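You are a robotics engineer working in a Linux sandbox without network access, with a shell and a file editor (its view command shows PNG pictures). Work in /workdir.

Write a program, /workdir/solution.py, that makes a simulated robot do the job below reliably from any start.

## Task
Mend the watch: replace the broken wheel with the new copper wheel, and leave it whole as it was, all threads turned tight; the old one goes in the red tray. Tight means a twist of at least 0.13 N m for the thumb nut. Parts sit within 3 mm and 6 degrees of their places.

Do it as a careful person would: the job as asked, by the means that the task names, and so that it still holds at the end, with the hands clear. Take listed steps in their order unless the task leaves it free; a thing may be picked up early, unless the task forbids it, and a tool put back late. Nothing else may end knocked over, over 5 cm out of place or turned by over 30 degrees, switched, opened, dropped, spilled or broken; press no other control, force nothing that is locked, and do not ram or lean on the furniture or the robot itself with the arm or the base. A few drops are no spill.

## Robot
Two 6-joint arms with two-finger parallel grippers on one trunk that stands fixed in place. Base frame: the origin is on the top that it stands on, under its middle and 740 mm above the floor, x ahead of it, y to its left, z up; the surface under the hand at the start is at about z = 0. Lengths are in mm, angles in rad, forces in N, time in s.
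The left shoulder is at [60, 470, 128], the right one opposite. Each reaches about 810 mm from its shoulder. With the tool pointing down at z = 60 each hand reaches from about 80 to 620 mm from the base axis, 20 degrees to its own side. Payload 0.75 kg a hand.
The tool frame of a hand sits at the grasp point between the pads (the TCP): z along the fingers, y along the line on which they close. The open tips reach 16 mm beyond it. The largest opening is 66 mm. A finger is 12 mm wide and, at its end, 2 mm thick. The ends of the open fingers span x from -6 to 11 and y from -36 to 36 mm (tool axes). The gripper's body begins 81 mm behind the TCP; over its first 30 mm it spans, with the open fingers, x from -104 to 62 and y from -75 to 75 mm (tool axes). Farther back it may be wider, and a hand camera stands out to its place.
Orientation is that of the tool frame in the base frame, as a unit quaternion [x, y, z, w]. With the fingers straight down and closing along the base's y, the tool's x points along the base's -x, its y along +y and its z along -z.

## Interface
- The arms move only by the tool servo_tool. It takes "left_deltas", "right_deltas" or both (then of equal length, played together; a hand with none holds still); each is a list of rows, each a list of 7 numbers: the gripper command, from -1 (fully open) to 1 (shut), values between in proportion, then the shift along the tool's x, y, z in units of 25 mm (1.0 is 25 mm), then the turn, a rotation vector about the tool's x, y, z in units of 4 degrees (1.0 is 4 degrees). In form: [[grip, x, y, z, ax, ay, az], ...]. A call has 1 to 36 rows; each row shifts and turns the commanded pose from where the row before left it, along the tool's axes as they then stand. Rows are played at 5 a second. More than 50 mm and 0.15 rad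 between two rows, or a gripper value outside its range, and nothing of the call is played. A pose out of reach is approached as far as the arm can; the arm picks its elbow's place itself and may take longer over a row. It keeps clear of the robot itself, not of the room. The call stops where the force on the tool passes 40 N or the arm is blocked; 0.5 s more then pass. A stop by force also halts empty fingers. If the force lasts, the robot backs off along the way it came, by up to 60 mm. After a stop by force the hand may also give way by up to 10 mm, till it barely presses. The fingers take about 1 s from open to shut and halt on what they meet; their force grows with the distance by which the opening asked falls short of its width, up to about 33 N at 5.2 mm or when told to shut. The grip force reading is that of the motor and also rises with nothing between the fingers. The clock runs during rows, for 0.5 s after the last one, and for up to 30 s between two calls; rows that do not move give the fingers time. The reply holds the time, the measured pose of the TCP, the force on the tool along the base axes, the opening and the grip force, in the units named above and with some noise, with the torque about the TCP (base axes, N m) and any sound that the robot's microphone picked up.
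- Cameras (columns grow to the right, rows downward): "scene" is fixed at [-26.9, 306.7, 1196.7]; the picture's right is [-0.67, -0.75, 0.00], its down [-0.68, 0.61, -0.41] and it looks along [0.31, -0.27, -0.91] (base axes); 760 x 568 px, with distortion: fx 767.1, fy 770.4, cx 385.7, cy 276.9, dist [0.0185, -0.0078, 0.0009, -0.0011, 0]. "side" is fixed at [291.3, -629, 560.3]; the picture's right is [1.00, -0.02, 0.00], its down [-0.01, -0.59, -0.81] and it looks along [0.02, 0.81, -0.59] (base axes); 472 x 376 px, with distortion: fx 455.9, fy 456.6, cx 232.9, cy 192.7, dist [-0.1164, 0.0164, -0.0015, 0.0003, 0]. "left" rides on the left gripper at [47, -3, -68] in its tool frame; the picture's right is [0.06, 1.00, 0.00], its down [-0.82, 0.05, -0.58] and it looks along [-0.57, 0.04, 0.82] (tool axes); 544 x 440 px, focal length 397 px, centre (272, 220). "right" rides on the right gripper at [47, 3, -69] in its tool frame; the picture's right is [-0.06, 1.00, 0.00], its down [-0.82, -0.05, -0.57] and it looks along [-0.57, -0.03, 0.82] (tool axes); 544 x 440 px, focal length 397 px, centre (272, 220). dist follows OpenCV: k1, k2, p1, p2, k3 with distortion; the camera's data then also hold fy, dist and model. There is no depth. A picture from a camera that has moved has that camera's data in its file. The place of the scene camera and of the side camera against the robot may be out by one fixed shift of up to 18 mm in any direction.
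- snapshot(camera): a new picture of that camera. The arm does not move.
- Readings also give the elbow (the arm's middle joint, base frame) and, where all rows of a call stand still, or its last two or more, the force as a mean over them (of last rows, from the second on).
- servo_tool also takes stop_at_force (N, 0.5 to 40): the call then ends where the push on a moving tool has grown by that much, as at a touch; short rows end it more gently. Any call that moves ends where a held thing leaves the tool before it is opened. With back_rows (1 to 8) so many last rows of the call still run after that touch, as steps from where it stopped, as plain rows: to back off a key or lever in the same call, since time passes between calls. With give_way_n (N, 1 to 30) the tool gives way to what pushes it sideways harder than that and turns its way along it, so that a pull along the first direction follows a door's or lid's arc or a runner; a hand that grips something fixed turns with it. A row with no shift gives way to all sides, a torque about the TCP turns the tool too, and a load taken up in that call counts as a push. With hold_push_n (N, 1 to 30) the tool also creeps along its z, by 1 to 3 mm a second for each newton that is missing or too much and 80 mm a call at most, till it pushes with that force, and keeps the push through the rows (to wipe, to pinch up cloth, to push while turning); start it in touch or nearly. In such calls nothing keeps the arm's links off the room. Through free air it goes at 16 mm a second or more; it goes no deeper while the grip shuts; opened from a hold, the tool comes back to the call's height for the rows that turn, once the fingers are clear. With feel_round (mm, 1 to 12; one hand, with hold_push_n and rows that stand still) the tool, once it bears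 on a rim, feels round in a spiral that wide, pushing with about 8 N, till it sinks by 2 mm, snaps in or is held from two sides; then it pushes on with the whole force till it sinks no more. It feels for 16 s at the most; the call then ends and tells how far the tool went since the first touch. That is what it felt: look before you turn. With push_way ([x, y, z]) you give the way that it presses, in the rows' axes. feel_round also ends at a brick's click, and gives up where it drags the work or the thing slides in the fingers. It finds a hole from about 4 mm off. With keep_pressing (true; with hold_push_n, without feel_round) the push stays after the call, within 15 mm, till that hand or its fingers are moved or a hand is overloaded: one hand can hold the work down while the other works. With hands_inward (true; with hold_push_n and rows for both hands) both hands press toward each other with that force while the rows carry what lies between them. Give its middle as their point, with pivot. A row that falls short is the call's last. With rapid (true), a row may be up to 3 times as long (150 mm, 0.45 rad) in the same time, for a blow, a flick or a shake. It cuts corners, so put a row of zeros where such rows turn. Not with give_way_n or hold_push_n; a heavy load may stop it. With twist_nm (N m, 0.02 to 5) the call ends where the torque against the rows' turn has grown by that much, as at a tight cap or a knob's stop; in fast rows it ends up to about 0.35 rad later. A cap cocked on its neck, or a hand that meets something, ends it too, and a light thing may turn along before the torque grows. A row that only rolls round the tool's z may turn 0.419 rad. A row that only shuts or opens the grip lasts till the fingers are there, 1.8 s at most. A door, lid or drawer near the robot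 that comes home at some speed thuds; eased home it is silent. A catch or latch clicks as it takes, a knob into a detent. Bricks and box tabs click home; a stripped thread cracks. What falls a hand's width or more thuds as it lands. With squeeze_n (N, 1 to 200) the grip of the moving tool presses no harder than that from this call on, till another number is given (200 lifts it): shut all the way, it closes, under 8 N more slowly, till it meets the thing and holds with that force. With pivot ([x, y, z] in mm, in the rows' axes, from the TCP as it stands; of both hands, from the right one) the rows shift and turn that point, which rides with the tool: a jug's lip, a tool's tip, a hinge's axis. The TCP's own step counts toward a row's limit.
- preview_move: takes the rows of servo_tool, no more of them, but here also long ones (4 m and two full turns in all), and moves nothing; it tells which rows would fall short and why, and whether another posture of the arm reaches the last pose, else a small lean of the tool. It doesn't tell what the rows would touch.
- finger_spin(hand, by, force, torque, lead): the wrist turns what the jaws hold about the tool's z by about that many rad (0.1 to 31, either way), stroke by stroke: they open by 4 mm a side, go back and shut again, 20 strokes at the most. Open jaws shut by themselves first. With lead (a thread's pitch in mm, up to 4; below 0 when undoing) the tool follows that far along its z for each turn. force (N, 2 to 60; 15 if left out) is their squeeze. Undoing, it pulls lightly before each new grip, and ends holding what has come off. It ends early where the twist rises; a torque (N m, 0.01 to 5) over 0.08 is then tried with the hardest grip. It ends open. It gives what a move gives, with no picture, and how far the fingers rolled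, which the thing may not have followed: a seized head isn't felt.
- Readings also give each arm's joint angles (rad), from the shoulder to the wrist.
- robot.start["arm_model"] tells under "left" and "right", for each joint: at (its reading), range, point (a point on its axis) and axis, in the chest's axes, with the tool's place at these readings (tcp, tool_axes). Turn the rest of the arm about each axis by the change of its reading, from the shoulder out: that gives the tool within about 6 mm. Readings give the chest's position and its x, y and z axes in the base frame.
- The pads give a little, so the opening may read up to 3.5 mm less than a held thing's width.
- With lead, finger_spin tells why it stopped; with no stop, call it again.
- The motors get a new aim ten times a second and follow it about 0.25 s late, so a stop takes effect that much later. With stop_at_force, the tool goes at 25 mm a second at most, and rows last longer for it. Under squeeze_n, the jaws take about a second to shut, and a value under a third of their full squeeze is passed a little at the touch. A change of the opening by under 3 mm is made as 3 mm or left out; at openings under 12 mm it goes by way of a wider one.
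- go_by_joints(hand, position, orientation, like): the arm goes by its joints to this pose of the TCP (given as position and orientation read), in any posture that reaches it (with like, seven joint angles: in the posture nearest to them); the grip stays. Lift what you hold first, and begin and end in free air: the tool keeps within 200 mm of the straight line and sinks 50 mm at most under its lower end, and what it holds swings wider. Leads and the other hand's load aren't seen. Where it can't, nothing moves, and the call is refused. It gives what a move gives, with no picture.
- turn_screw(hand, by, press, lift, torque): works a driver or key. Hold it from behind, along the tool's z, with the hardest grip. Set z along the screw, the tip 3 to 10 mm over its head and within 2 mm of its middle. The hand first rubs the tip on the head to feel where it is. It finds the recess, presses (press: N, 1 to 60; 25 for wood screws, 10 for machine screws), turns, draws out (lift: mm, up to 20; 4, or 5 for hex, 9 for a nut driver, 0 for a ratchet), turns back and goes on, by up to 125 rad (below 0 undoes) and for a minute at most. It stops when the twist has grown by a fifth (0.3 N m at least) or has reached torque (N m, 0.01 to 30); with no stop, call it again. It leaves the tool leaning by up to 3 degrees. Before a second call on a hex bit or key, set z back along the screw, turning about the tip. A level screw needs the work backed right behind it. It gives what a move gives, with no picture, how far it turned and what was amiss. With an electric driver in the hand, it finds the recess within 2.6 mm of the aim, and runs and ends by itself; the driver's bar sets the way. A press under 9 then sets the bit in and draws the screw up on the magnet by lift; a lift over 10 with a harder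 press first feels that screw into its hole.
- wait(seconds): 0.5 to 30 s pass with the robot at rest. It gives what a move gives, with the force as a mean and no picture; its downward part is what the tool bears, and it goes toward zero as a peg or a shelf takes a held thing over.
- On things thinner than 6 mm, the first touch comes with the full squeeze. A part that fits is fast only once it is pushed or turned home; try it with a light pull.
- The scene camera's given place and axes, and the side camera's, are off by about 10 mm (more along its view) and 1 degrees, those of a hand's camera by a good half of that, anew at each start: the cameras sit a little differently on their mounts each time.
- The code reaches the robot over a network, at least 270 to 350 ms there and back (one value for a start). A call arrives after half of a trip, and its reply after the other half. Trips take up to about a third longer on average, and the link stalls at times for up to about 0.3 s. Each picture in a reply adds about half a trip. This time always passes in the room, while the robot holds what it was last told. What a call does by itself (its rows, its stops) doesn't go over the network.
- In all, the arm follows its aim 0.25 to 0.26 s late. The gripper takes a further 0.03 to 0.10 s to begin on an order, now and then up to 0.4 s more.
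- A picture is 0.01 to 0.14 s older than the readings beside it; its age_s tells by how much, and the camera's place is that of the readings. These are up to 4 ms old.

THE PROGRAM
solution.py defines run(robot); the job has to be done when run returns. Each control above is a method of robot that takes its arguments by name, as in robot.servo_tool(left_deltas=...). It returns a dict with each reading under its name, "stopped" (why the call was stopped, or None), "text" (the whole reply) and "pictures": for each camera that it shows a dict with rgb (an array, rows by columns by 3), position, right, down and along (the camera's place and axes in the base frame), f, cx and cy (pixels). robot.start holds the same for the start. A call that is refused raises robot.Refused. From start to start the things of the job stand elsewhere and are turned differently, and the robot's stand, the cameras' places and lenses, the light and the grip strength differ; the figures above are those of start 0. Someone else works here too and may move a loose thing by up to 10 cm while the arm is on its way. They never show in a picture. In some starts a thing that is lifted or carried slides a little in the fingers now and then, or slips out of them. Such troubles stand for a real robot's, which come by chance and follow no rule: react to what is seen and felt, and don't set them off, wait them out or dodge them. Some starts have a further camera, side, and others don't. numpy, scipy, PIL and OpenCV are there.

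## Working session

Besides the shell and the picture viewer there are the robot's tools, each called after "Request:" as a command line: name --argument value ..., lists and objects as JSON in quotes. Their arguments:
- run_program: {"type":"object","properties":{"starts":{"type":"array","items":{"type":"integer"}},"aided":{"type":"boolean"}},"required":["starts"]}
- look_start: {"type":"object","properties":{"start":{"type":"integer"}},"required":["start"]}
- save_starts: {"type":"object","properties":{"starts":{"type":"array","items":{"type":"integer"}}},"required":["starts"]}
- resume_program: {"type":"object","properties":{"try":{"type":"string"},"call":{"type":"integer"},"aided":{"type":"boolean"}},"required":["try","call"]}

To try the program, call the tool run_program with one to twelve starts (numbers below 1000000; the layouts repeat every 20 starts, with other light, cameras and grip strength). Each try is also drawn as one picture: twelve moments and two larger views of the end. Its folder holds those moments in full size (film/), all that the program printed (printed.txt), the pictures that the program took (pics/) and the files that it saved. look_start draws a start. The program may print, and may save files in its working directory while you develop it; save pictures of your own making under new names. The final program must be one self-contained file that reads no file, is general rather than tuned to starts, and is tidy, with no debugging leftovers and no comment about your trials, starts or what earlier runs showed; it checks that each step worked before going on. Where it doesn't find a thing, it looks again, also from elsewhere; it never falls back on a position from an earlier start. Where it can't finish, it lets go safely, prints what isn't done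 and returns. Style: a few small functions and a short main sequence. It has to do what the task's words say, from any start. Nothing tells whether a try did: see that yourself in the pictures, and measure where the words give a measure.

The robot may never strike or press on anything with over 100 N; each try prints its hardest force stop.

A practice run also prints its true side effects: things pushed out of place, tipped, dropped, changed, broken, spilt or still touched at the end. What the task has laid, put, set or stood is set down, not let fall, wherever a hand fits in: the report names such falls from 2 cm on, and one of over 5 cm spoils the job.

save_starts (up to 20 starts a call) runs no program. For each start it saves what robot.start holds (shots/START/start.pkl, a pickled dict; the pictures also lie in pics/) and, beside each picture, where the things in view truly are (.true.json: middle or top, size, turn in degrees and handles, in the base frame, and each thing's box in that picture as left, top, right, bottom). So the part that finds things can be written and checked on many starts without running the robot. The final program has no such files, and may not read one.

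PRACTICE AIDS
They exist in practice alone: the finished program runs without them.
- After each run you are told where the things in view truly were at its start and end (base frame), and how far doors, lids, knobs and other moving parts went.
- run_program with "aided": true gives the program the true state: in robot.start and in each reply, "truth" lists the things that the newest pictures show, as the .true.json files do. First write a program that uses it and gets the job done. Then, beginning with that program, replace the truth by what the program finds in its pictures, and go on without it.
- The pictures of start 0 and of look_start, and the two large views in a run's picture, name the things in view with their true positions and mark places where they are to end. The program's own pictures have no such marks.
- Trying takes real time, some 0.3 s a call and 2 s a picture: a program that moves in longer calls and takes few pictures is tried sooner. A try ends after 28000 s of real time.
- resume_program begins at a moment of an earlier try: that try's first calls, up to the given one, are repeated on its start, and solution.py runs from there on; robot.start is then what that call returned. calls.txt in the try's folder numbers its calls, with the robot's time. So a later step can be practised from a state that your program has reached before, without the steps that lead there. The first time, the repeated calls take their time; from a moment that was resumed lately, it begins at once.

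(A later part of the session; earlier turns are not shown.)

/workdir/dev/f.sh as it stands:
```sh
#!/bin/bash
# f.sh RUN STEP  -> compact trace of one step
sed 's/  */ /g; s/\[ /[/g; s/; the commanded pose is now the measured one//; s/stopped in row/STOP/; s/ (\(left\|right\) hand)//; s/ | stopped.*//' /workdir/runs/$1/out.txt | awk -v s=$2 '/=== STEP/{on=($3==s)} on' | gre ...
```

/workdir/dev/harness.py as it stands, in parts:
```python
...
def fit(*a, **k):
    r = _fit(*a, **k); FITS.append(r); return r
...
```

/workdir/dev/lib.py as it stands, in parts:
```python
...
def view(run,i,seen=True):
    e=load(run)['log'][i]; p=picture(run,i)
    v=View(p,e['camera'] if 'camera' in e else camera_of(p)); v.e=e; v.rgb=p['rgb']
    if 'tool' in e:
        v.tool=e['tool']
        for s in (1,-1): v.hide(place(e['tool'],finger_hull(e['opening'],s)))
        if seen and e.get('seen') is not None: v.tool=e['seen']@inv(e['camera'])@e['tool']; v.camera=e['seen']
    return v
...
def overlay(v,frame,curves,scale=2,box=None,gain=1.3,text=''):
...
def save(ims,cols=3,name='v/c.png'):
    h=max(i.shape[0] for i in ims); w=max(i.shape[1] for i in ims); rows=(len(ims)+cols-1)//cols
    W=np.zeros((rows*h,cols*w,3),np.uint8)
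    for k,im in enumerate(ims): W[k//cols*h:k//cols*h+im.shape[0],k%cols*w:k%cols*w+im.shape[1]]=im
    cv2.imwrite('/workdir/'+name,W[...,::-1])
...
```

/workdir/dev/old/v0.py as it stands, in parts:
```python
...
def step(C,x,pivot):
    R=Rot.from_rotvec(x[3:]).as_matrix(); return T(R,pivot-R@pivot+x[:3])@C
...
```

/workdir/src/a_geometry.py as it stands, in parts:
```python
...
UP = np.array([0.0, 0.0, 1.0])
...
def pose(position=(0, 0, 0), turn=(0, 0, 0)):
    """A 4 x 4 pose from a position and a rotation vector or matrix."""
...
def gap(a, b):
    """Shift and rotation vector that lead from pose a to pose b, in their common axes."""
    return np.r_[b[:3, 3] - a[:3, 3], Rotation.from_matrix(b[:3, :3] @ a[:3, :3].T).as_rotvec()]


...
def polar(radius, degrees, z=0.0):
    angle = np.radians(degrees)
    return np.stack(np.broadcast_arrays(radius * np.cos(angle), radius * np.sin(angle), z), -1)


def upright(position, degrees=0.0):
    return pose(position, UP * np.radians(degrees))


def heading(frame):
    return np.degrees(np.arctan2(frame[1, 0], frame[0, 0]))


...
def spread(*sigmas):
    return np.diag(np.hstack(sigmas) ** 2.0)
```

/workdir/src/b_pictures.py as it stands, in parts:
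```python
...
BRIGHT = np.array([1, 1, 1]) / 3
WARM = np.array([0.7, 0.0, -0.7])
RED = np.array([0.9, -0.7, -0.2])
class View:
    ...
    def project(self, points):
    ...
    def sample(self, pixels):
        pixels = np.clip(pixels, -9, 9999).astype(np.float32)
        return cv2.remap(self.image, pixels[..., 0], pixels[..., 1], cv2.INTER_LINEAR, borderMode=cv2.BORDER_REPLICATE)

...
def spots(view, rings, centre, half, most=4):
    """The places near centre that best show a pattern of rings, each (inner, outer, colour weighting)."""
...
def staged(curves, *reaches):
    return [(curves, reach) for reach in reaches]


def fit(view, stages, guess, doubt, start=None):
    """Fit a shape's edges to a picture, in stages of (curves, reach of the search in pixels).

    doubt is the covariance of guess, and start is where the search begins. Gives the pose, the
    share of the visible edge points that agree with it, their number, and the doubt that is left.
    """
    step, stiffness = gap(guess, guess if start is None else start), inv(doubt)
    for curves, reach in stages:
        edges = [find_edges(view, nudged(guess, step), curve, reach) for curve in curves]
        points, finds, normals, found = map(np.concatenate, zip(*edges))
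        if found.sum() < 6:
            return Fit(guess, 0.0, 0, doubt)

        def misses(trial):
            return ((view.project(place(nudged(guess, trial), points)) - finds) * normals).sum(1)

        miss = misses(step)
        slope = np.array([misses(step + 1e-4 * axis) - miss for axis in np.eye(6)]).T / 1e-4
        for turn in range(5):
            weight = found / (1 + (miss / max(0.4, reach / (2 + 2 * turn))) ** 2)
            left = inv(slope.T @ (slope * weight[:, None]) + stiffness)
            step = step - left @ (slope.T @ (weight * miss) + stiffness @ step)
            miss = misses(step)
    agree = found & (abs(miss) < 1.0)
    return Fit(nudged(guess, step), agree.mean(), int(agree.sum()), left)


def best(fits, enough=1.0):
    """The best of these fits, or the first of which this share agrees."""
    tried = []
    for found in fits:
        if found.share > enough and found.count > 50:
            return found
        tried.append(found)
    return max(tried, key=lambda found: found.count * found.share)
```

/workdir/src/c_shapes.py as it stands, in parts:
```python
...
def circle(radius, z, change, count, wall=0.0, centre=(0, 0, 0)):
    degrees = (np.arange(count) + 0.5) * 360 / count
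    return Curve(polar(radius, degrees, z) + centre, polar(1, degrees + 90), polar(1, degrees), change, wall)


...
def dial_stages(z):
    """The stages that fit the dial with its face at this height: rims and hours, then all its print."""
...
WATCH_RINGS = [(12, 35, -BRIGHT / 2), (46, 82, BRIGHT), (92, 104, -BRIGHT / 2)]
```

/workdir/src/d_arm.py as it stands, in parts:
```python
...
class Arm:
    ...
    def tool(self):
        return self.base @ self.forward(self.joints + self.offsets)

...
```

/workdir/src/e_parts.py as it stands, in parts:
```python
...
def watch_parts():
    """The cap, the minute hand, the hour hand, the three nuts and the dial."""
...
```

```bash
cd /workdir; dev/f.sh 022_start102 13 | grep -v 'glide<\|go<' | head -70; dev/f.sh 022_start102 12 | tail -5
```

```text
=== STEP 13 screw_on thumb nut at call 529 cpu 10
> screw_on thumb nut
 > locate thumb nut right
 find thumb nut True fits 1 best 0.89/89 [-17.1 -147. 1.5] h144.1 l0.2 TRUE [-15.4 -148. 0. ] h-19 tilt0
 find thumb nut True fits 1 best 0.84/84 [-17. -146.9 1.5] h144.0 l0.5 TRUE [-15.4 -148. 0. ] h-19 tilt0
 > put_on thumb nut
 > take thumb nut right
 > locate thumb nut right
 find thumb nut True fits 1 best 0.83/83 [-16.8 -147. 0.8] h144.0 l0.7 TRUE [-15.4 -148. 0. ] h-19 tilt0
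 > grasp right thumb nut
 #541 r t1272 set_fingers<grasp [-13.4 -147. 4.3] y1 l0.2 c [1. 4. 9.] F [4. 4. 1.] Tz 0.01 o 19.5 
 = gauge True fits 1 best 0.73/54 held [3.2 -0. 4.2 -0.3 -0.7 -143.3] at [-16.9 -146.3 8.8] h144.1 l0.8
 > insert right 
 = gauge True fits 11 best 0.69/51 held [3.2 -0. 4.2 -0.5 -0.7 -143.3] at [34.4 -60.6 58.2] h83.0 l0.4
 sight True fits 1 best 0.86/89 moved [0.5 -0.3 -0.1] [-0.1 0. 0.9]
 lined up: miss [0.2 0. -0.4 -0. 0. -0.1] bias [0.5 -0.2] target [37.6 -65.1 57.2] sag [-0.3 21.2 9. 1.5 -1.5 -1.7] fr [3.4 13.9 5.7 1.2 2.6 3.5]
 > lower right 4.0
 = lower True 
 > release right
 #559 r t1313 release<put_on [38.1 -64.9 49.9] y-60 l0.4 c [2. 2. 15.] F [8. 8. 1.] Tz -0.03 o 19.5 
 #560 r t1314 set_fingers<release [38.2 -64.7 49.9] y-60 l0.3 c [2. 2. 15.] F [7. 9. 1.] Tz 0.01 o 33.4 
 > check right thumb nut 
 sight True fits 25 best 0.81/101 moved [-0. 0.5 -0.2] [-0. -0. -0.2]
 !! TROUBLE the thumb nut does not sit in its place
> let_go
 #564 r t1321 set_fingers<free_hand [38. -63.2 70.8] y-60 l0.0 c [1. 2. 17.] F [8. 10. -0.] Tz 0.01 o 47.5 
> screw_on thumb nut
 > locate thumb nut right
 sight True fits 25 best 0.82/108 moved [-0.1 -0.1 0. ] [-0. -0. 0.]
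 find thumb nut False fits 2 best 0.43/43 [36.9 -63.1 43. ] h83.0 l0.1 TRUE [36.1 -62.1 46. ] h-80 tilt0
 sight True fits 1 best 0.90/190 moved [0.1 -0.2 -0. ] [-0. 0. -0.]
 find thumb nut False fits 14 best 0.89/89 [36.9 -63.1 0. ] h83.0 l0.0 TRUE [36.1 -62.1 46. ] h-80 tilt0
 find thumb nut False fits 4 best 0.30/30 [144.9 -172.1 0. ] h83.0 l0.0 TRUE [36.1 -62.1 46. ] h-80 tilt0
 find thumb nut False fits 4 best 0.45/30 [91.9 -207.1 0. ] h83.0 l0.0 TRUE [36.1 -62.1 46. ] h-80 tilt0
 find thumb nut False fits 4 best 0.40/19 [48.9 -199.1 0. ] h83.0 l0.0 TRUE [36.1 -62.1 46. ] h-80 tilt0
 find thumb nut False fits 16 best 0.38/38 [61.9 -142.1 0. ] h83.0 l0.0 TRUE [36.1 -62.1 46. ] h-80 tilt0
 find thumb nut False fits 4 best 0.30/30 [37.9 -190.1 0. ] h83.0 l0.0 TRUE [36.1 -62.1 46. ] h-80 tilt0
 !! TROUBLE the thumb nut is not to be seen
> let_go
 #617 r t1401 set_fingers<free_hand [25.2 -188.6 84.4] y1 l0.8 c [2. 1. 5.] F [1. 1. 2.] Tz -0.01 o 48.5 
> screw_on thumb nut
 > locate thumb nut right
 sight True fits 1 best 0.86/117 moved [-0. 0.2 0.1] [-0. 0. -0.]
 find thumb nut False fits 2 best 0.41/41 [36.9 -63.1 43. ] h83.0 l0.1 TRUE [36.1 -62.1 46. ] h-80 tilt0
 sight True fits 1 best 0.91/193 moved [-0.1 -0. 0.1] [-0. 0. -0.]
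 find thumb nut False fits 14 best 0.90/90 [36.9 -63.1 0. ] h83.0 l0.0 TRUE [36.1 -62.1 46. ] h-80 tilt0
 find thumb nut False fits 4 best 0.32/32 [144.9 -172.1 0. ] h83.0 l0.0 TRUE [36.1 -62.1 46. ] h-80 tilt0
 find thumb nut False fits 4 best 0.52/34 [90.9 -208.1 0. ] h83.0 l0.0 TRUE [36.1 -62.1 46. ] h-80 tilt0
 find thumb nut False fits 4 best 0.52/23 [49.9 -199.1 0. ] h83.0 l0.0 TRUE [36.1 -62.1 46. ] h-80 tilt0
 find thumb nut False fits 16 best 0.67/18 [63.9 -141.1 0. ] h83.0 l0.0 TRUE [36.1 -62.1 46. ] h-80 tilt0
 find thumb nut False fits 4 best 0.48/23 [40.9 -193.1 0. ] h83.0 l0.0 TRUE [36.1 -62.1 46. ] h-80 tilt0
 !! TROUBLE the thumb nut is not to be seen
> let_go
 #672 r t1485 set_fingers<free_hand [28.4 -191.6 84.7] y2 l0.8 c [1. 1. 4.] F [-1. -2. 1.] Tz -0.01 o 48.5 
> screw_on thumb nut
 > locate thumb nut right
 sight True fits 1 best 0.86/115 moved [0.1 0. -0.3] [-0. 0. 0.1]
 find thumb nut False fits 2 best 0.42/42 [36.9 -63.1 43. ] h83.0 l0.1 TRUE [36.1 -62.1 46. ] h-80 tilt0
 sight True fits 1 best 0.91/190 moved [-0.1 -0.1 0. ] [-0. 0. -0.]
 find thumb nut False fits 14 best 0.92/92 [36.9 -63.1 0. ] h83.0 l0.0 TRUE [36.1 -62.1 46. ] h-80 tilt0
 find thumb nut False fits 4 best 0.31/31 [143.9 -172.1 0. ] h83.0 l0.0 TRUE [36.1 -62.1 46. ] h-80 tilt0
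 find thumb nut False fits 4 best 0.50/32 [92.9 -207.1 0. ] h83.0 l0.0 TRUE [36.1 -62.1 46. ] h-80 tilt0
 find thumb nut False fits 4 best 0.28/28 [48.9 -198.1 0. ] h83.0 l0.0 TRUE [36.1 -62.1 46. ] h-80 tilt0
 find thumb nut False fits 16 best 0.33/33 [62.9 -142.1 0. ] h83.0 l0.0 TRUE [36.1 -62.1 46. ] h-80 tilt0
 find thumb nut False fits 4 best 0.41/18 [37.9 -191.1 0. ] h83.0 l0.0 TRUE [36.1 -62.1 46. ] h-80 tilt0
 !! TROUBLE the thumb nut is not to be seen
> let_go
 #726 r t1567 set_fingers<free_hand [26.2 -190.2 84.4] y1 l0.7 c [0. 1. 5.] F [3. 3. 3.] Tz -0.02 o 48.5 
> screw_on thumb nut
 > locate thumb nut right
 #523 l t1239 go<rise [-72.7 0.4 85.1] y-78 l0.4 c [1. -2. 13.] F [1. -1. -5.] Tz 0.02 o 33.4 
 #525 l t1244 go<travel [-73.9 2.2 91. ] y-180 l1.0 c [0. -3. 21.] F [4. -10. -1.] Tz 0.0 o 33.4 
 #527 l t1246 go<travel [-72.5 -0.9 72.6] y-180 l0.7 c [-1. -1. 8.] F [3. -5. 3.] Tz -0.03 o 33.4 
 sight True fits 1 best 0.86/138 moved [0.6 -0.4 -0.1] [-0. 0. 0.2]
 = check fits 2 best 0.86/138 [-71.5 -0. 40.2] h0.0 l0.2 TRUE [-71. 1.1 40. ] h-123 tilt0
```

```bash
cd /workdir; python3 dev/sheet.py runs/022_start111 6,9,13,17,20,23 3 1; cp v/s.png v/s1.png; python3 dev/sheet.py runs/022_start102 563,567,569,571 2 1.3; python3 dev/sheet.py runs/022_start102 | tr ' ' '\n' | grep -E '^5[3-8][0-9]:'
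```

```text
534:observe<hover<search
536:observe<hover<search
538:observe<hover<search
543:take<fetch<put_on
549:observe<insert<put_on
563:observe<hover<check
567:observe<hover<inspect
569:observe<hover<search
571:overviews<guesses<locate
574:overviews<guesses<locate
578:overviews<guesses<locate
582:observe<hover<search
586:observe<hover<search
```

View /workdir/v/s1.png

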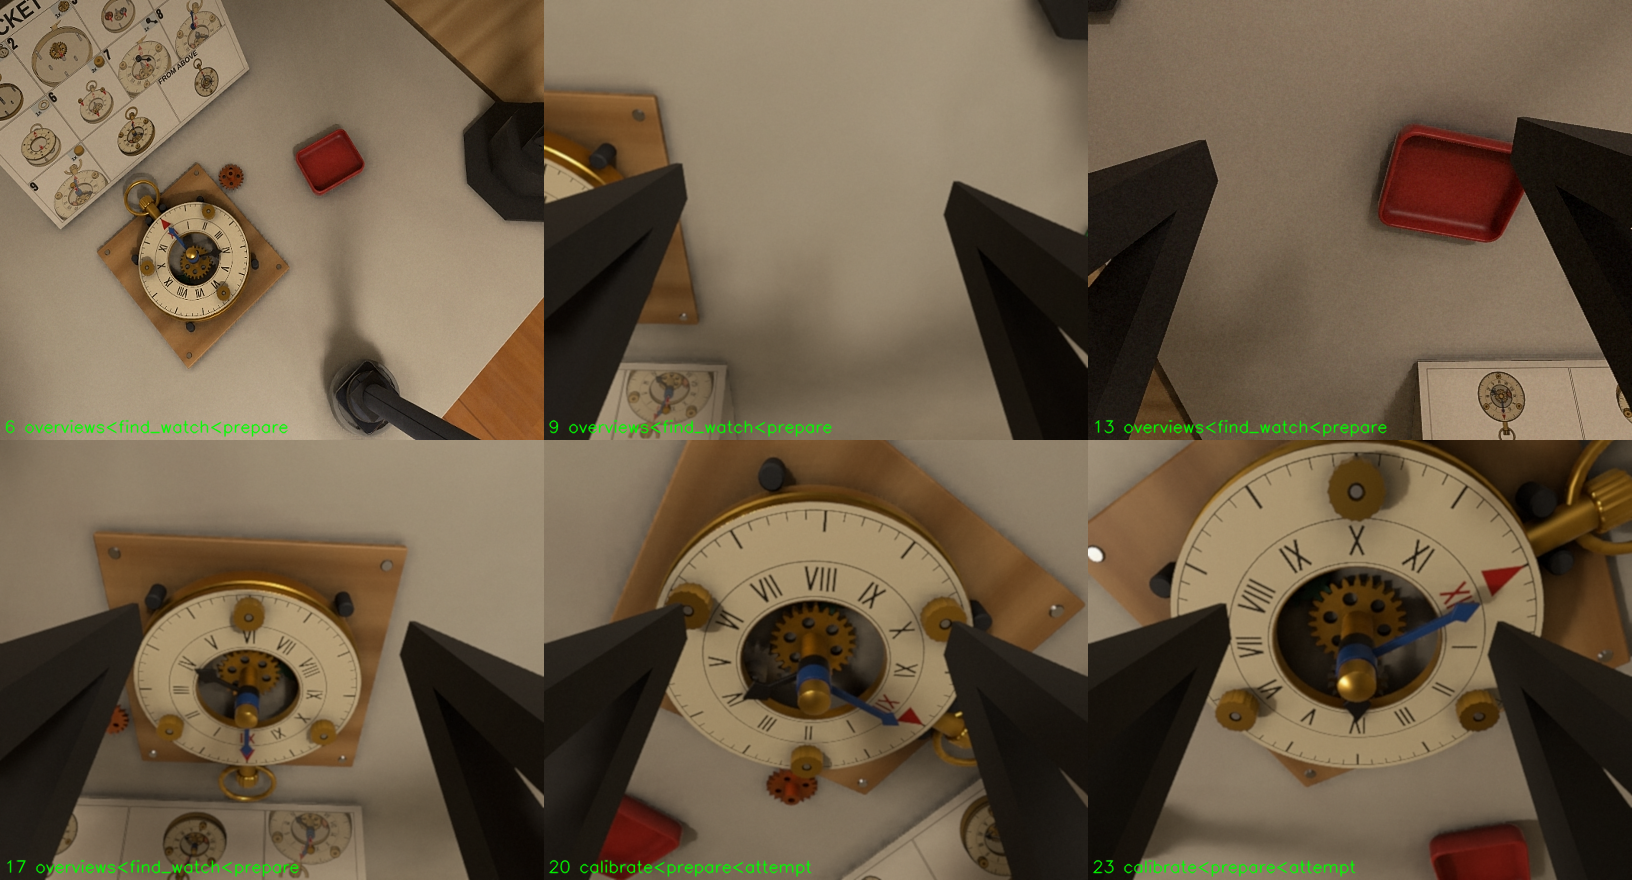

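View /workdir/v/s.png

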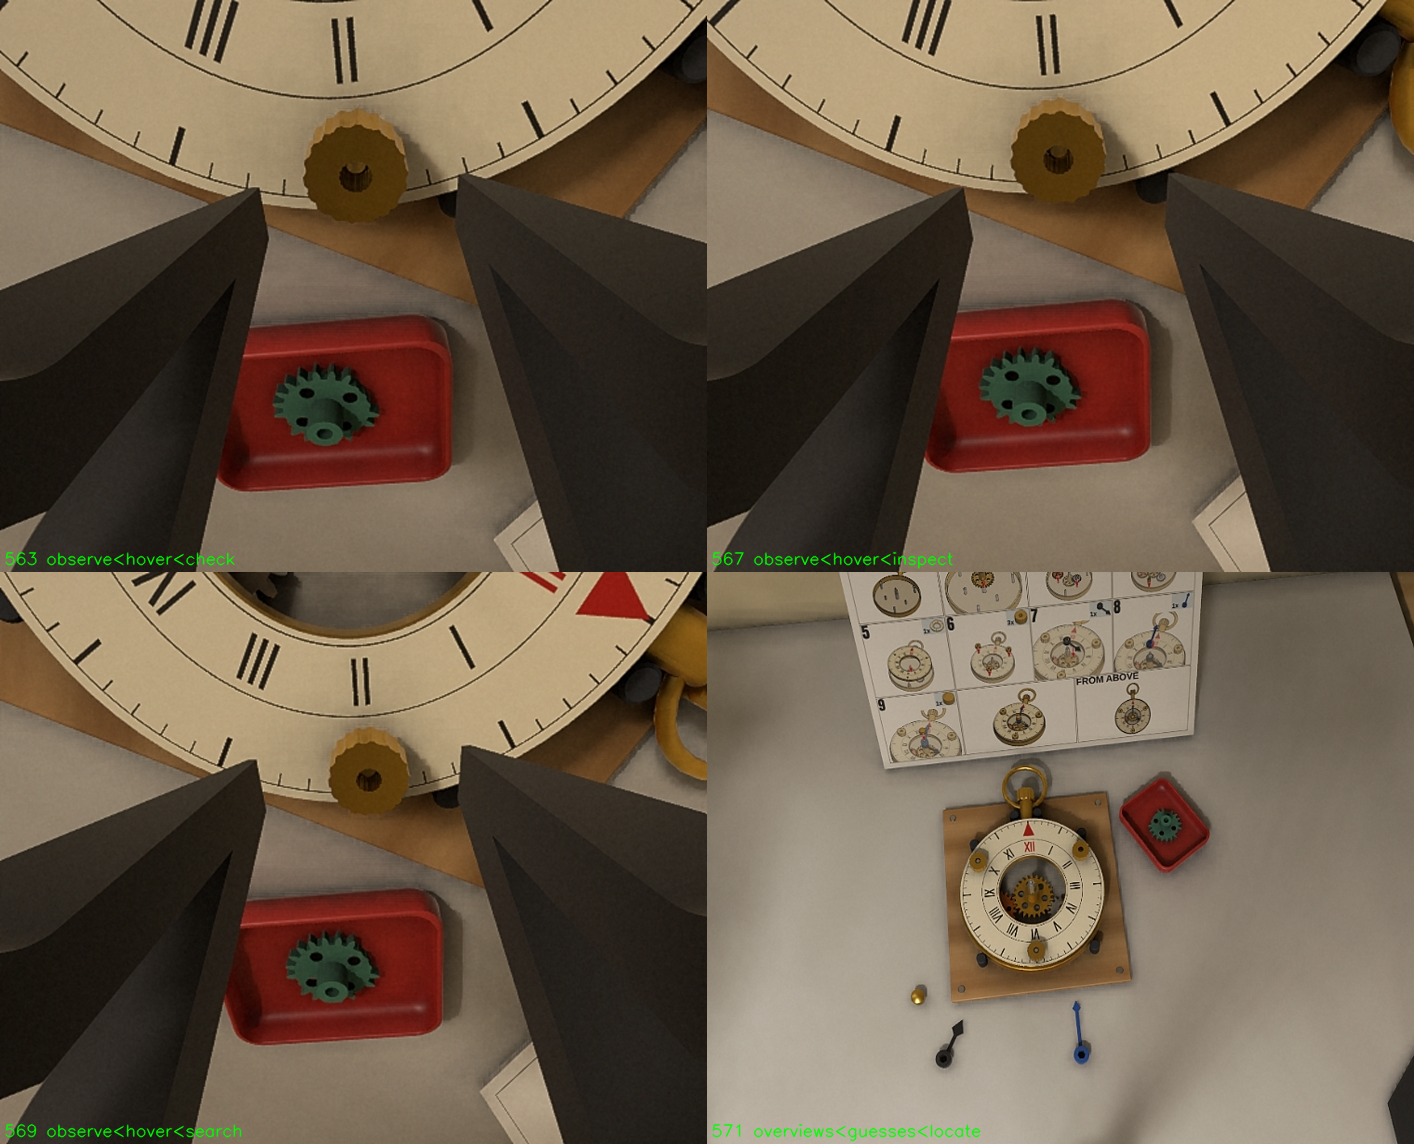

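```bash
cd /workdir; cat > dev/t17.py <<'EOF'
exec(open('/workdir/dev/lib.py').read())
v=view('022_start111',6)
print(v.rgb.shape, v.camera[:3,3])
for c in spots(v,WATCH_RINGS,np.array([330,0,40.]),300):
    red = np.log(v.sample(v.project(c + polar(72, np.arange(360)))[None]))[0] @ RED
    r=gaussian_filter1d(red, 3, mode="wrap")
    g=upright(c-40*UP,r.argmax())
    f=fit(v,dial_stages(40)[2:],g,spread(4,4,1,.01,.01,.06))
    print(c,r.argmax(),r[::15].round(2),f.share,f.count,f.pose[:3,3],heading(f.pose))
ims=[]
nut=watch_parts()[3]
for run,i,P in (('022_start102',563,(36.1,-62.1,46)),('022_start102',567,(36.1,-62.1,46)),('022_start102',569,(36.1,-62.1,46))):
    v=view(run,i); g=upright(P)
    f=fit(v,nut.stages,g,spread(.8,.8,3,.015,.015,.08)); print(f.share,f.count,f.pose[:3,3])
    ims.append(overlay(v,f.pose,nut.stages[0][0],4,60))
for i in (545,547,556):
    v=view('022_start118',i); print(v.e['finds'])
    g=v.e['finds'][0][1]
    f=fit(v,nut.stages,g,spread(5,5,3,.015,.015,.15)); print(f.share,f.count,f.pose[:3,3])
    ims.append(overlay(v,f.pose,nut.stages[0][0],4,60))
save(ims)
EOF
python3 dev/t17.py
```

```text
(568, 760, 3) [ 82.6 110.4 890.9]
[344.6  51.   40. ] 0 [1.05 0.17 0.17 0.21 0.51 0.17 0.17 0.17 0.17 0.17 0.17 0.17 0.37 0.18 0.17 0.17 0.18 0.17 0.17 0.17 0.51 0.18 0.17 0.18] 0.36427320490367776 208 [349.66  49.78   1.26] 1.0136837220491464
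[ 32.6 -21.8  40. ] 348 [0.16 0.14 0.14 0.12 0.13 0.13 0.12 0.12 0.12 0.12 0.12 0.12 0.07 0.07 0.12 0.13 0.13 0.13 0.12 0.12 0.13 0.15 0.17 0.18] 0.09671179883945841 50 [ 32.18 -19.02  -0.04] -13.29098461325494
[466.8  51.   40. ] 260 [0.15 0.13 0.13 0.13 0.13 0.13 0.18 0.42 0.38 0.21 0.17 0.17 0.1  0.17 0.17 0.2  0.42 0.43 0.22 0.14 0.14 0.13 0.13 0.13] 0.13134851138353765 75 [468.78  49.53   0.05] -101.11884705567525
[404.4 -50.4  40. ] 44 [0.14 0.14 0.17 0.44 0.41 0.18 0.18 0.17 0.19 0.17 0.17 0.18 0.38 0.15 0.14 0.15 0.14 0.14 0.14 0.14 0.14 0.14 0.14 0.14] 0.11033274956217162 63 [408.03 -50.54   0.11] 44.4217735828375
0.39 39 [ 36.62 -62.46  44.01]
0.45 45 [ 36.6  -62.25  44.2 ]
0.92 92 [ 36.04 -61.35  45.95]
[('thumb nut', array([[  -0.27,    0.96,   -0.  , -206.05],
       [  -0.96,   -0.27,    0.  ,  -87.66],
       [   0.  ,    0.  ,    1.  ,   -5.28],
       [   0.  ,    0.  ,    0.  ,    1.  ]]), np.False_)]
0.5 50 [-204.92  -87.22   -8.16]
[('thumb nut', array([[  -0.27,    0.96,    0.  , -207.31],
       [  -0.96,   -0.27,    0.  ,  -84.01],
       [   0.  ,    0.  ,    1.  ,    0.  ],
       [   0.  ,    0.  ,    0.  ,    1.  ]]), np.False_)]
0.47 47 [-205.49  -87.39   -6.68]
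[('thumb nut', array([[  -0.27,    0.96,    0.  , -208.78],
       [  -0.96,   -0.27,   -0.  ,  -87.81],
       [  -0.  ,   -0.  ,    1.  ,    0.68],
       [   0.  ,    0.  ,    0.  ,    1.  ]]), np.False_)]
0.48 48 [-205.18  -87.13   -7.14]
```

View /workdir/v/c.png

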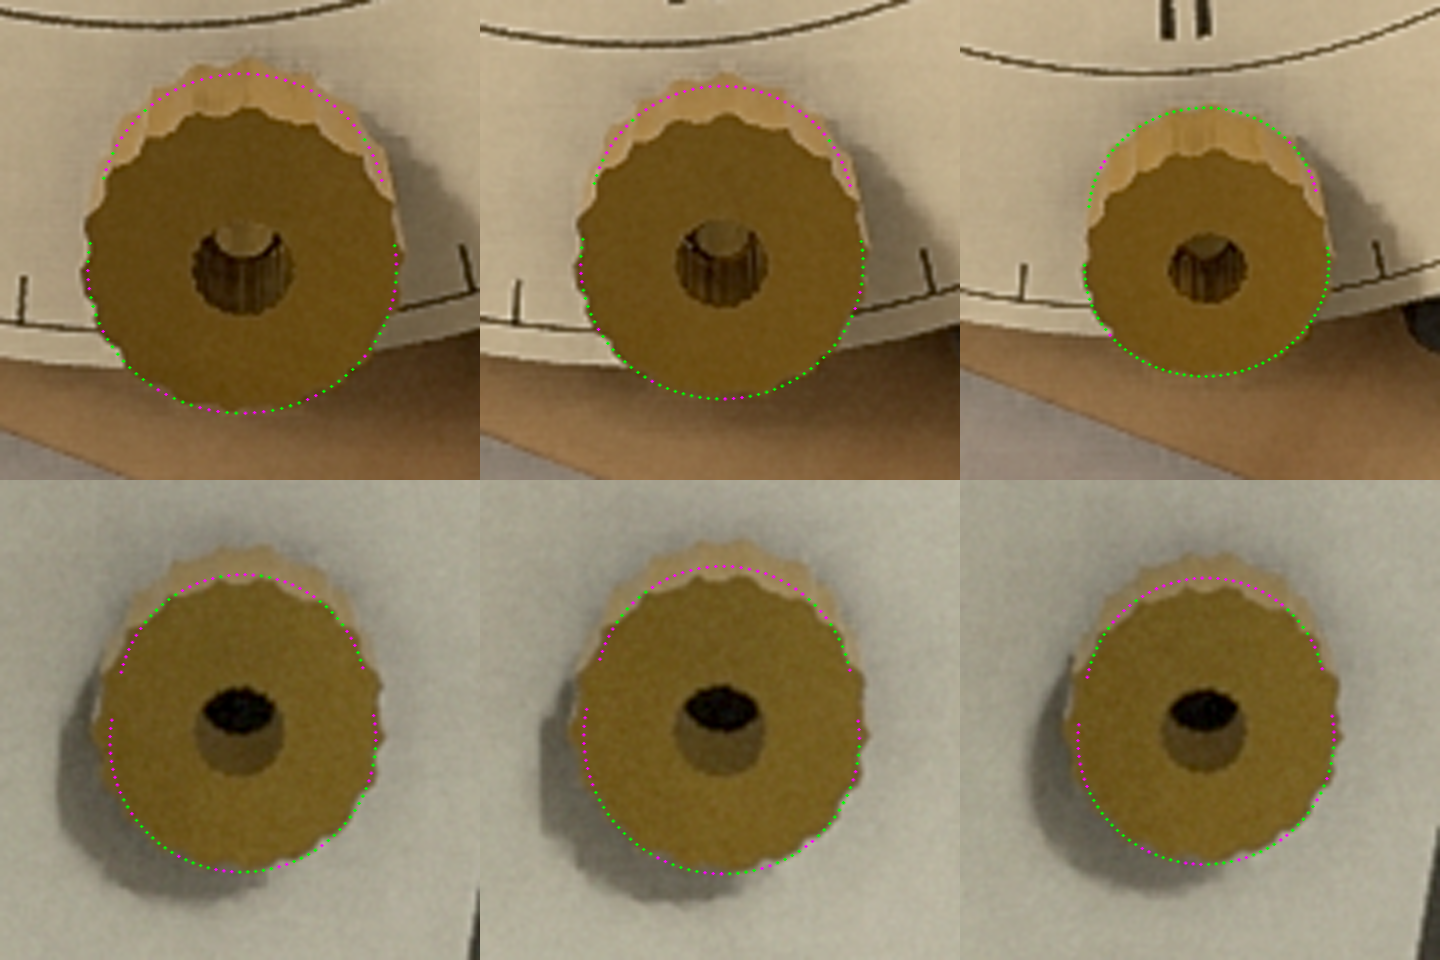

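```bash
cd /workdir; cat > dev/margins.py <<'EOF'
import re,sys,glob,collections,numpy as np
D=collections.defaultdict(list)
for f in sorted(glob.glob(f'/workdir/runs/{sys.argv[1]}_*/out.txt')):
    s=f.split('start')[1].split('/')[0]; last=''; chk=''; gname=''; step=''
    for l in open(f):
        l=l.strip()
        if l.startswith('=== STEP'): step=' '.join(l.split()[3:6]).replace(' at','').replace(' call','')
        if ' PIC ' in l: last=l.split()[-1].replace('observe<','').split('<'); idx=l.split()[0]
        m=re.match(r'find (.*?) (True|False) fits (\d+) best ([\d.]+)/(\d+)',l)
        if m: D['find '+m[1]+' '+'<'.join(last[-1:])].append((float(m[4]),s,idx))
        m=re.match(r'= gauge (True|False) fits (\d+) best ([\d.]+)/(\d+)',l)
        if m: D['gauge '+' '.join(step.split()[1:])].append((float(m[3]),s,idx))
        m=re.match(r'sight (True|False) fits (\d+) best ([\d.]+)/(\d+)',l)
        if m: D['sight '+step+' '+last[0]].append((float(m[3]),s,idx))
for k in sorted(D):
    v=sorted(D[k]); a=np.array([x[0] for x in v])
    print('%-44s n%3d med %.2f low'%(k,len(v),np.median(a)),' '.join('%.2f(%s%s)'%x for x in v[:5]))
EOF
python3 dev/margins.py 022
```

```text
find broken wheel discard                    n 10 med 0.70 low 0.65(118#315) 0.68(103#266) 0.68(117#290) 0.69(106#323) 0.69(112#284)
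find broken wheel inspect                    n 10 med 0.74 low 0.70(105#241) 0.70(108#251) 0.71(103#244) 0.73(118#269) 0.74(106#276)
find broken wheel search                     n 16 med 0.75 low 0.70(105#262) 0.71(114#258) 0.72(108#272) 0.72(117#268) 0.73(112#260)
find cap inspect                             n 12 med 0.92 low 0.80(111#54) 0.84(109#44) 0.86(112#39) 0.86(118#39) 0.89(102#39)
find cap search                              n 16 med 0.90 low 0.81(108#761) 0.81(109#715) 0.86(103#666) 0.88(112#655) 0.89(106#798)
find copper wheel search                     n 38 med 0.87 low 0.79(114#297) 0.81(102#301) 0.82(106#338) 0.82(108#312) 0.82(109#309)
find dial inspect                            n 11 med 0.99 low 0.97(103#219) 0.98(106#234) 0.98(117#220) 0.99(102#215) 0.99(105#216)
find dial search                             n 42 med 0.90 low 0.00(107#244) 0.00(107#291) 0.00(107#338) 0.00(107#385) 0.03(107#278)
find hour hand inspect                       n 12 med 0.61 low 0.40(111#95) 0.58(118#82) 0.59(108#82) 0.60(109#86) 0.61(102#81)
find hour hand search                        n 16 med 0.94 low 0.93(106#732) 0.93(109#654) 0.93(112#593) 0.94(106#734) 0.94(108#606)
find minute hand inspect                     n 12 med 0.95 low 0.90(111#75) 0.91(102#60) 0.94(107#60) 0.94(118#62) 0.95(106#60)
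find minute hand search                      n 18 med 0.95 low 0.90(117#639) 0.93(105#616) 0.93(108#631) 0.93(112#621) 0.94(105#618)
find red tray discard                        n 10 med 0.96 low 0.81(117#290) 0.82(112#284) 0.85(118#315) 0.89(105#288) 0.93(109#271)
find red tray search                         n 20 med 0.99 low 0.85(105#236) 0.85(117#240) 0.88(112#234) 0.88(118#264) 0.91(109#244)
find thumb nut inspect                       n 45 med 0.81 low 0.09(111#116) 0.09(111#132) 0.10(111#141) 0.12(111#124) 0.12(111#149)
find thumb nut search                        n206 med 0.77 low 0.00(114#460) 0.00(114#462) 0.17(118#730) 0.18(118#446) 0.18(118#570)
gauge broken wheel                           n 46 med 0.87 low 0.79(105#246) 0.80(105#251) 0.81(109#257) 0.82(109#253) 0.82(117#255)
gauge cap                                    n 52 med 0.93 low 0.66(105#45) 0.68(105#46) 0.69(114#45) 0.70(114#684) 0.71(111#59)
gauge copper wheel                           n 38 med 0.91 low 0.84(109#321) 0.86(105#339) 0.86(108#318) 0.87(114#331) 0.88(105#333)
gauge dial                                   n 43 med 0.95 low 0.89(117#371) 0.92(103#347) 0.93(102#225) 0.93(103#353) 0.94(102#220)
gauge hour hand                              n 40 med 0.91 low 0.68(111#100) 0.77(103#86) 0.77(117#88) 0.79(106#86) 0.81(106#747)
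gauge minute hand                            n 48 med 0.95 low 0.51(108#706) 0.54(103#632) 0.55(108#660) 0.58(108#677) 0.60(108#686)
gauge thumb nut                              n159 med 0.79 low 0.51(109#430) 0.59(109#536) 0.59(112#399) 0.62(118#489) 0.63(109#132)
sight discard broken wheel hover             n 10 med 0.69 low 0.64(105#241) 0.65(102#241) 0.67(109#248) 0.68(108#251) 0.69(106#276)
sight prepare calibrate                      n 96 med 0.92 low 0.83(111#29) 0.84(111#20) 0.85(111#42) 0.86(111#23) 0.87(111#26)
sight put_on cap hover                       n  8 med 0.95 low 0.91(105#673) 0.92(117#702) 0.94(103#689) 0.95(108#782) 0.95(109#737)
sight put_on cap insert                      n  8 med 0.92 low 0.89(105#663) 0.90(109#728) 0.91(117#684) 0.92(103#679) 0.92(106#811)
sight put_on copper wheel hover              n 10 med 0.66 low 0.64(105#348) 0.65(103#328) 0.65(106#387) 0.65(109#333) 0.66(102#353)
sight put_on copper wheel insert             n 10 med 0.61 low 0.56(106#375) 0.58(105#339) 0.59(108#347) 0.61(109#321) 0.61(112#334)
sight put_on copper wheel rehearse           n 20 med 0.77 low 0.70(108#302) 0.71(103#273) 0.71(105#293) 0.72(108#304) 0.73(102#291)
sight put_on dial insert                     n 10 med 0.59 low 0.53(105#372) 0.56(103#353) 0.58(112#372) 0.58(114#367) 0.58(117#377)
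sight put_on dial rehearse                   n 20 med 0.74 low 0.67(105#354) 0.67(108#362) 0.70(102#357) 0.71(108#360) 0.72(114#345)
sight put_on hour hand hover                 n  8 med 0.96 low 0.92(106#761) 0.93(108#626) 0.94(103#614) 0.96(112#614) 0.96(114#635)
sight put_on hour hand insert                n  8 med 0.94 low 0.93(103#596) 0.93(112#604) 0.94(114#623) 0.94(117#622) 0.95(105#601)
sight put_on minute hand hover               n  8 med 0.94 low 0.93(117#665) 0.94(103#661) 0.94(105#645) 0.94(109#710) 0.94(112#650)
sight put_on minute hand insert              n 14 med 0.96 low 0.90(105#629) 0.91(105#637) 0.92(103#651) 0.95(108#677) 0.95(109#693)
sight screw_on thumb nut hover               n 68 med 0.88 low 0.79(117#536) 0.80(117#429) 0.81(102#563) 0.81(117#464) 0.82(102#567)
sight screw_on thumb nut insert              n 30 med 0.95 low 0.86(102#549) 0.87(102#412) 0.87(117#419) 0.87(117#484) 0.88(102#485)
sight take_off cap hover                     n 12 med 0.94 low 0.80(111#54) 0.90(105#39) 0.94(103#39) 0.94(106#39) 0.94(108#39)
sight take_off cap unsnap                    n 12 med 0.92 low 0.78(111#59) 0.87(105#45) 0.89(103#45) 0.90(109#49) 0.91(117#45)
sight take_off dial hover                    n 11 med 0.99 low 0.98(117#220) 0.99(102#215) 0.99(103#219) 0.99(105#216) 0.99(106#234)
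sight take_off hour hand hover               n 12 med 0.92 low 0.86(111#95) 0.90(118#82) 0.91(106#81) 0.91(107#80) 0.91(108#82)
sight take_off minute hand hover             n 12 med 0.95 low 0.81(111#75) 0.92(105#61) 0.95(102#60) 0.95(107#60) 0.95(117#61)
sight take_off thumb nut hover               n 40 med 0.89 low 0.75(111#124) 0.75(111#132) 0.75(111#141) 0.76(111#116) 0.76(111#149)
sight take_off thumb nut unscrew             n 35 med 0.98 low 0.46(118#201) 0.58(118#201) 0.70(106#217) 0.86(106#157) 0.86(109#168)
```

```bash
cd /workdir; cat > dev/sets.py <<'EOF'
# gather cases: (run, index, kind, partname, pose) from out.txt
import re,glob
def cases(prefix):
    out=[]
    for f in sorted(glob.glob(f'/workdir/runs/{prefix}_*/out.txt')):
        run=f.split('/')[-2]; idx=None; step=''; chk=''
        for l in open(f):
            l=l.strip()
            if l.startswith('=== STEP'): step=l.split(' at call')[0].split(' ',4)[-1]
            if ' PIC ' in l: idx=int(l.split()[0][1:]); tag=l.split()[-1]
            if l.startswith('> check'): chk=' '.join(l.split()[3:])
            num=lambda s:np.array(s.split(),float)
            m=re.match(r'find (.*?) (True|False) fits \d+ best ([\d.]+)/\d+ \[(.*?)\] h(\S+) l\S+ ?(?:TRUE \[(.*?)\] h(\S+))?',l)
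            if m: out.append(dict(run=run,i=idx,kind='find',name=m[1],ok=m[2]=='True',share=float(m[3]),pose=upright(num(m[4]),float(m[5])),true=None if m[6] is None else upright(num(m[6]),float(m[7])),tag=tag))
            m=re.match(r'= check +fits \d+ best \S+ \[(.*?)\] h(\S+) l\S+ ?(?:TRUE \[(.*?)\] h(\S+))?',l)
            if m: out.append(dict(run=run,i=idx,kind='check',name=chk,ok=True,share=0,pose=upright(num(m[1]),float(m[2])),true=None if m[3] is None else upright(num(m[3]),float(m[4])),tag=tag))
            m=re.match(r'= gauge (True|False) fits \d+ best ([\d.]+)/\d+ held .* at \[(.*?)\] h(\S+)',l)
            if m: out.append(dict(run=run,i=idx,kind='gauge',name=step,ok=m[1]=='True',share=float(m[2]),pose=upright(num(m[3]),float(m[4])),true=None,tag=tag))
    return out
EOF
cat > dev/t18.py <<'EOF'
exec(open('/workdir/dev/lib.py').read()); exec(open('/workdir/dev/sets.py').read())
C=[c for c in cases('022') if c['name']=='thumb nut' and c['ok'] and '111' not in c['run']]
rng=np.random.default_rng(0); ims=[]
for kind,n in (('find',24),('check',12),('gauge',12)):
    K=[c for c in C if c['kind']==kind]
    for k in sorted(rng.choice(len(K),n,replace=False)):
        c=K[k]; v=view(c['run'],c['i'],kind!='gauge')
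        p=v.project(c['pose'][:3,3]+5*UP); r=int(15*397/norm(v.camera[:3,3]-c['pose'][:3,3]))
        im=overlay(v,c['pose'],[],1,[*p,r]); im=cv2.resize(im,(200,200),interpolation=cv2.INTER_CUBIC)
        cv2.putText(im,'%s %d %.2f'%(c['run'][-3:],c['i'],c['share']),(2,195),0,.45,(0,255,255),1); ims.append(im)
save(ims,8)
EOF
python3 dev/t18.py
```

```text
(no output)
```

View /workdir/v/c.png

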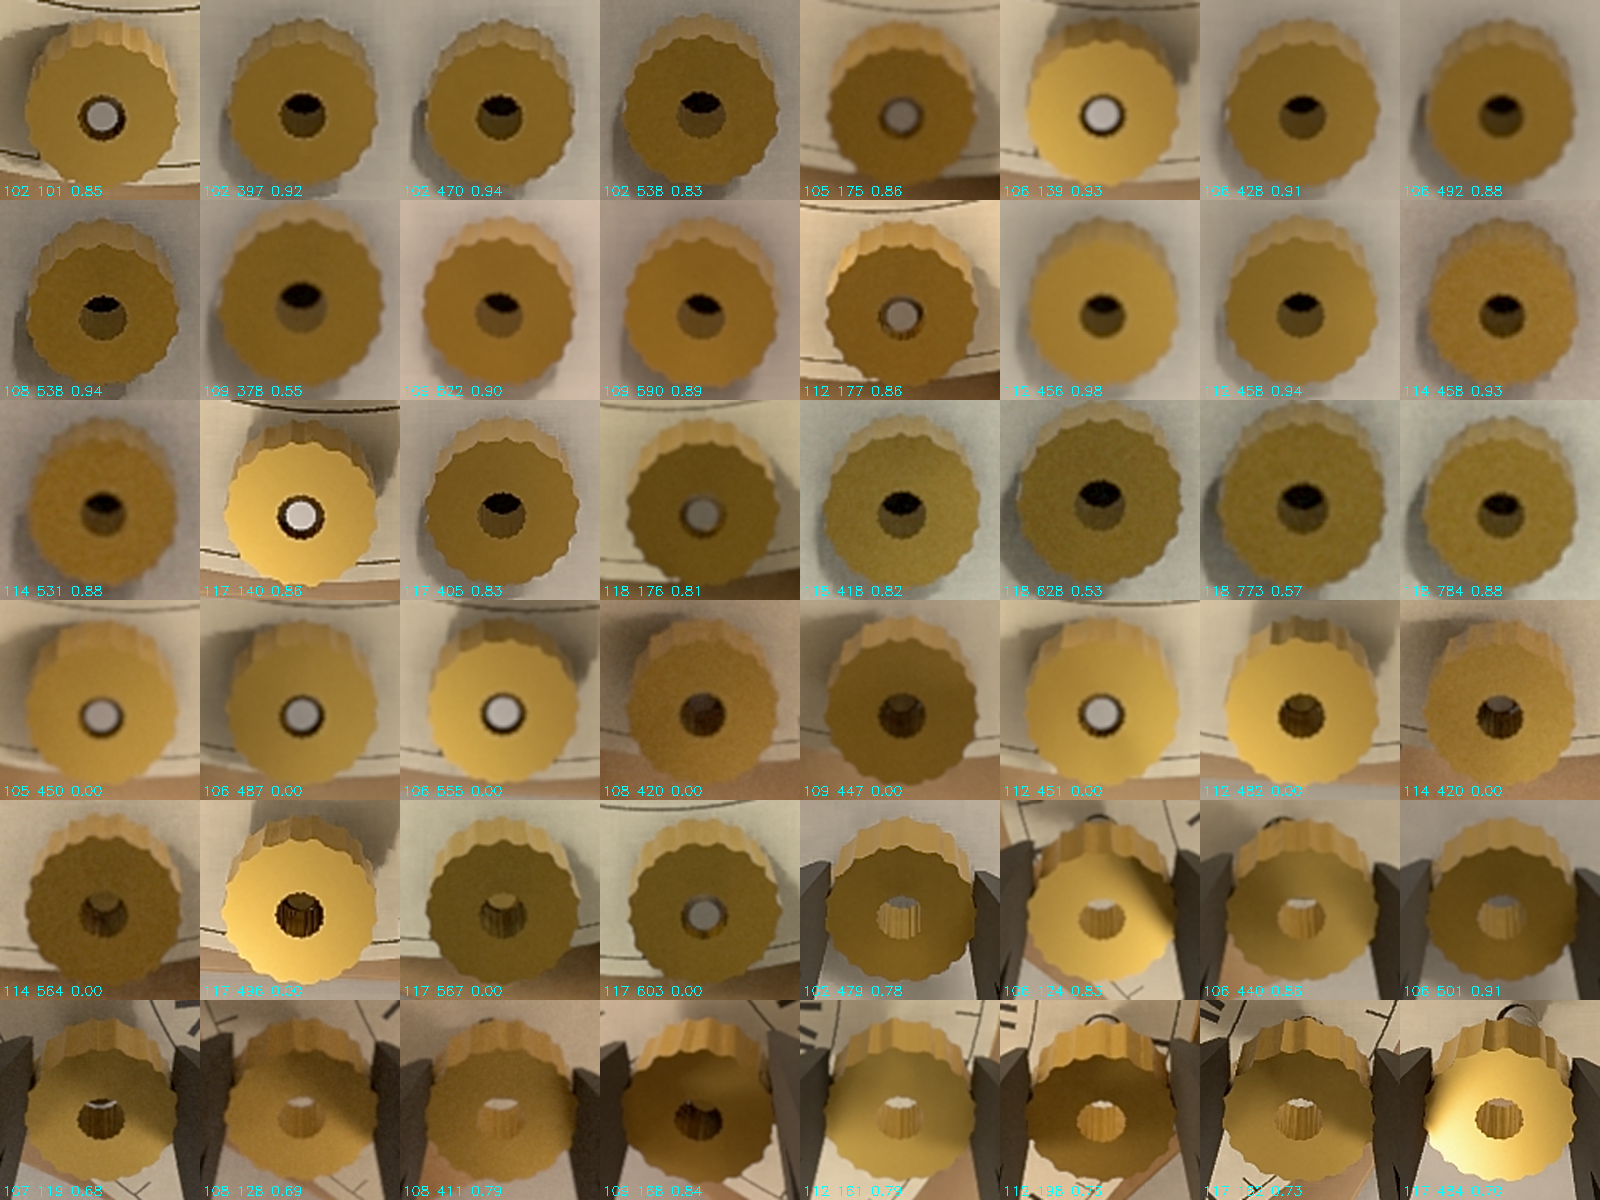

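```bash
cd /workdir; cat > dev/t19.py <<'EOF'
exec(open('/workdir/dev/lib.py').read()); exec(open('/workdir/dev/sets.py').read())
import inspect
src=open('/workdir/src/b_pictures.py').read().replace("abs(miss) < 1.0","abs(miss) < max(1.0, reach / 3)")
exec(src[src.index('def fit('):src.index('def best(')])
C=[c for c in cases('022')+cases('021') if c['name']=='thumb nut' and '111' not in c['run'] and (c['share']>.38 or c['kind']=='check')]
C=[c for c in C if c['kind']=='gauge' or (c['true'] is not None and norm((c['true']-c['pose'])[:2,3])<12)]
for c in C:
    c['v']=view(c['run'],c['i'],c['kind']!='gauge')
    c['grp']='gauge' if c['kind']=='gauge' else 'watch' if c['true'][2,3]>30 else 'table'
    if c['grp']=='watch': c['pose']=c['true']
    if c['grp']=='table': c['pose']=upright(c['pose'][:3,3]*[1,1,0])
wall=circle(10.1,10.2,-WARM,100,10.2); top=circle(10.1,10.2,-WARM,100); bore=circle(3.1,10.2,BRIGHT,30)
V={'old':[staged([wall],14,8,4,3)],
   'tol':[staged([wall],14,8,5,4.5)],
   'top':[staged([top],14,8,5,4.5)],
   'two':[staged([wall],14,8,5,4.5),staged([top],14,8,5,4.5)],
   'twob':[staged([wall,bore],14,8,5,4.5),staged([top,bore],14,8,5,4.5)],
   'wallb':[staged([wall,bore],14,8,5,4.5)],
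   'topb':[staged([top,bore],14,8,5,4.5)],
}
for name,looks in V.items():
    R={}
    rng=np.random.default_rng(1)
    for c in C:
        v=c['v']
        if c['grp']=='gauge':
            ax=np.kron(np.eye(2),v.tool[:3,:3]); D=ax@spread(2,.4,1.2,.01,.03,.06)@ax.T; g=pose(v.tool[:3,:3]@(rng.normal(size=3)*[1,.2,.7]))@c['pose']
        else:
            D=spread(5,5,3,.015,.015,.15) if c['kind']=='find' else spread(.8,.8,3,.015,.015,.08); g=pose(rng.normal(size=3)*([1,1,1] if c['kind']=='find' else [.4,.4,.5]))@c['pose']
        f=best(fit(v,s,g,D) for s in looks)
        e=gap(c['pose'],f.pose)[:3]
        if c['grp']!='table': e=v.tool[:3,:3].T@e*[1,1,-1]
        R.setdefault(c['grp'],[]).append([f.share,*e])
    for k,r in sorted(R.items()):
        r=np.array(r); print('%-6s %-6s n%d share'%(name,k,len(r)),np.percentile(r[:,0],[0,2,10,50]),'mean',r[:,1:].mean(0),'sd',r[:,1:].std(0),'max',abs(r[:,1:]).max(0))
EOF
python3 dev/t19.py
```

```text
old    gauge  n239 share [0.27 0.59 0.68 0.77] mean [-0.01  0.   -0.01] sd [0.22 0.05 0.32] max [2.37 0.15 3.18]
old    table  n191 share [0.28 0.33 0.44 0.86] mean [ 0.52  0.01 -2.12] sd [1.82 0.5  4.05] max [ 6.89  3.57 11.03]
old    watch  n143 share [0.29 0.37 0.48 0.82] mean [-0.04  0.27 -0.9 ] sd [1.42 0.72 2.52] max [ 6.68  2.06 11.35]
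tol    gauge  n239 share [0.41 0.8  0.87 0.95] mean [-0.03 -0.   -0.04] sd [0.41 0.05 0.55] max [4.12 0.27 5.46]
tol    table  n191 share [0.42 0.49 0.59 0.91] mean [ 0.72  0.01 -2.56] sd [1.95 0.51 4.57] max [ 7.5   3.58 11.98]
tol    watch  n143 share [0.47 0.49 0.6  0.93] mean [-0.17  0.26 -1.13] sd [1.64 0.74 3.02] max [ 8.01  2.2  13.77]
top    gauge  n239 share [0.51 0.56 0.73 0.92] mean [ 0.45 -0.01  0.65] sd [1.24 0.17 1.81] max [5.15 0.82 7.29]
top    table  n191 share [0.22 0.38 0.96 0.99] mean [-0.73 -0.09  0.55] sd [1.46 0.51 1.1 ] max [5.49 3.67 7.52]
top    watch  n143 share [0.42 0.43 0.82 0.95] mean [1.12 0.24 1.19] sd [1.31 0.73 2.62] max [ 6.44  2.02 11.46]
two    gauge  n239 share [0.71 0.83 0.89 0.95] mean [0.02 0.   0.02] sd [0.11 0.05 0.2 ] max [0.47 0.14 1.23]
two    table  n191 share [0.42 0.6  0.97 0.99] mean [-0.79 -0.04  0.55] sd [1.52 0.44 1.52] max [ 5.51  3.67 11.89]
two    watch  n143 share [0.84 0.88 0.92 0.96] mean [0.55 0.27 0.2 ] sd [0.82 0.71 1.43] max [ 5.    2.02 11.27]
twob   gauge  n239 share [0.6  0.64 0.67 0.75] mean [ 0.07 -0.01  0.03] sd [0.35 0.08 0.45] max [5.08 0.73 6.07]
twob   table  n191 share [0.22 0.41 0.97 1.  ] mean [-0.78 -0.06  0.74] sd [1.49 0.45 1.86] max [ 5.51  3.68 16.38]
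twob   watch  n143 share [0.75 0.86 0.93 0.97] mean [0.75 0.25 0.53] sd [1.01 0.7  1.96] max [ 6.38  2.   10.92]
wallb  gauge  n239 share [0.23 0.62 0.67 0.75] mean [-0.   -0.02 -0.05] sd [0.48 0.07 0.61] max [4.64 0.38 5.47]
wallb  table  n191 share [0.22 0.41 0.68 0.94] mean [-0.44 -0.06  0.  ] sd [1.49 0.46 2.44] max [ 6.28  3.73 16.38]
wallb  watch  n143 share [0.45 0.52 0.74 0.95] mean [ 0.22  0.29 -0.41] sd [1.11 0.7  1.93] max [ 5.3   2.04 11.36]
topb   gauge  n239 share [0.39 0.44 0.61 0.68] mean [ 0.36 -0.01  0.52] sd [1.1  0.14 1.58] max [5.08 0.73 6.97]
topb   table  n191 share [0.12 0.22 0.96 1.  ] mean [-0.67 -0.1   0.69] sd [1.34 0.51 1.15] max [5.42 3.68 8.55]
topb   watch  n143 share [0.75 0.83 0.88 0.96] mean [0.95 0.26 0.91] sd [1.01 0.7  2.01] max [ 6.38  2.   10.92]
```

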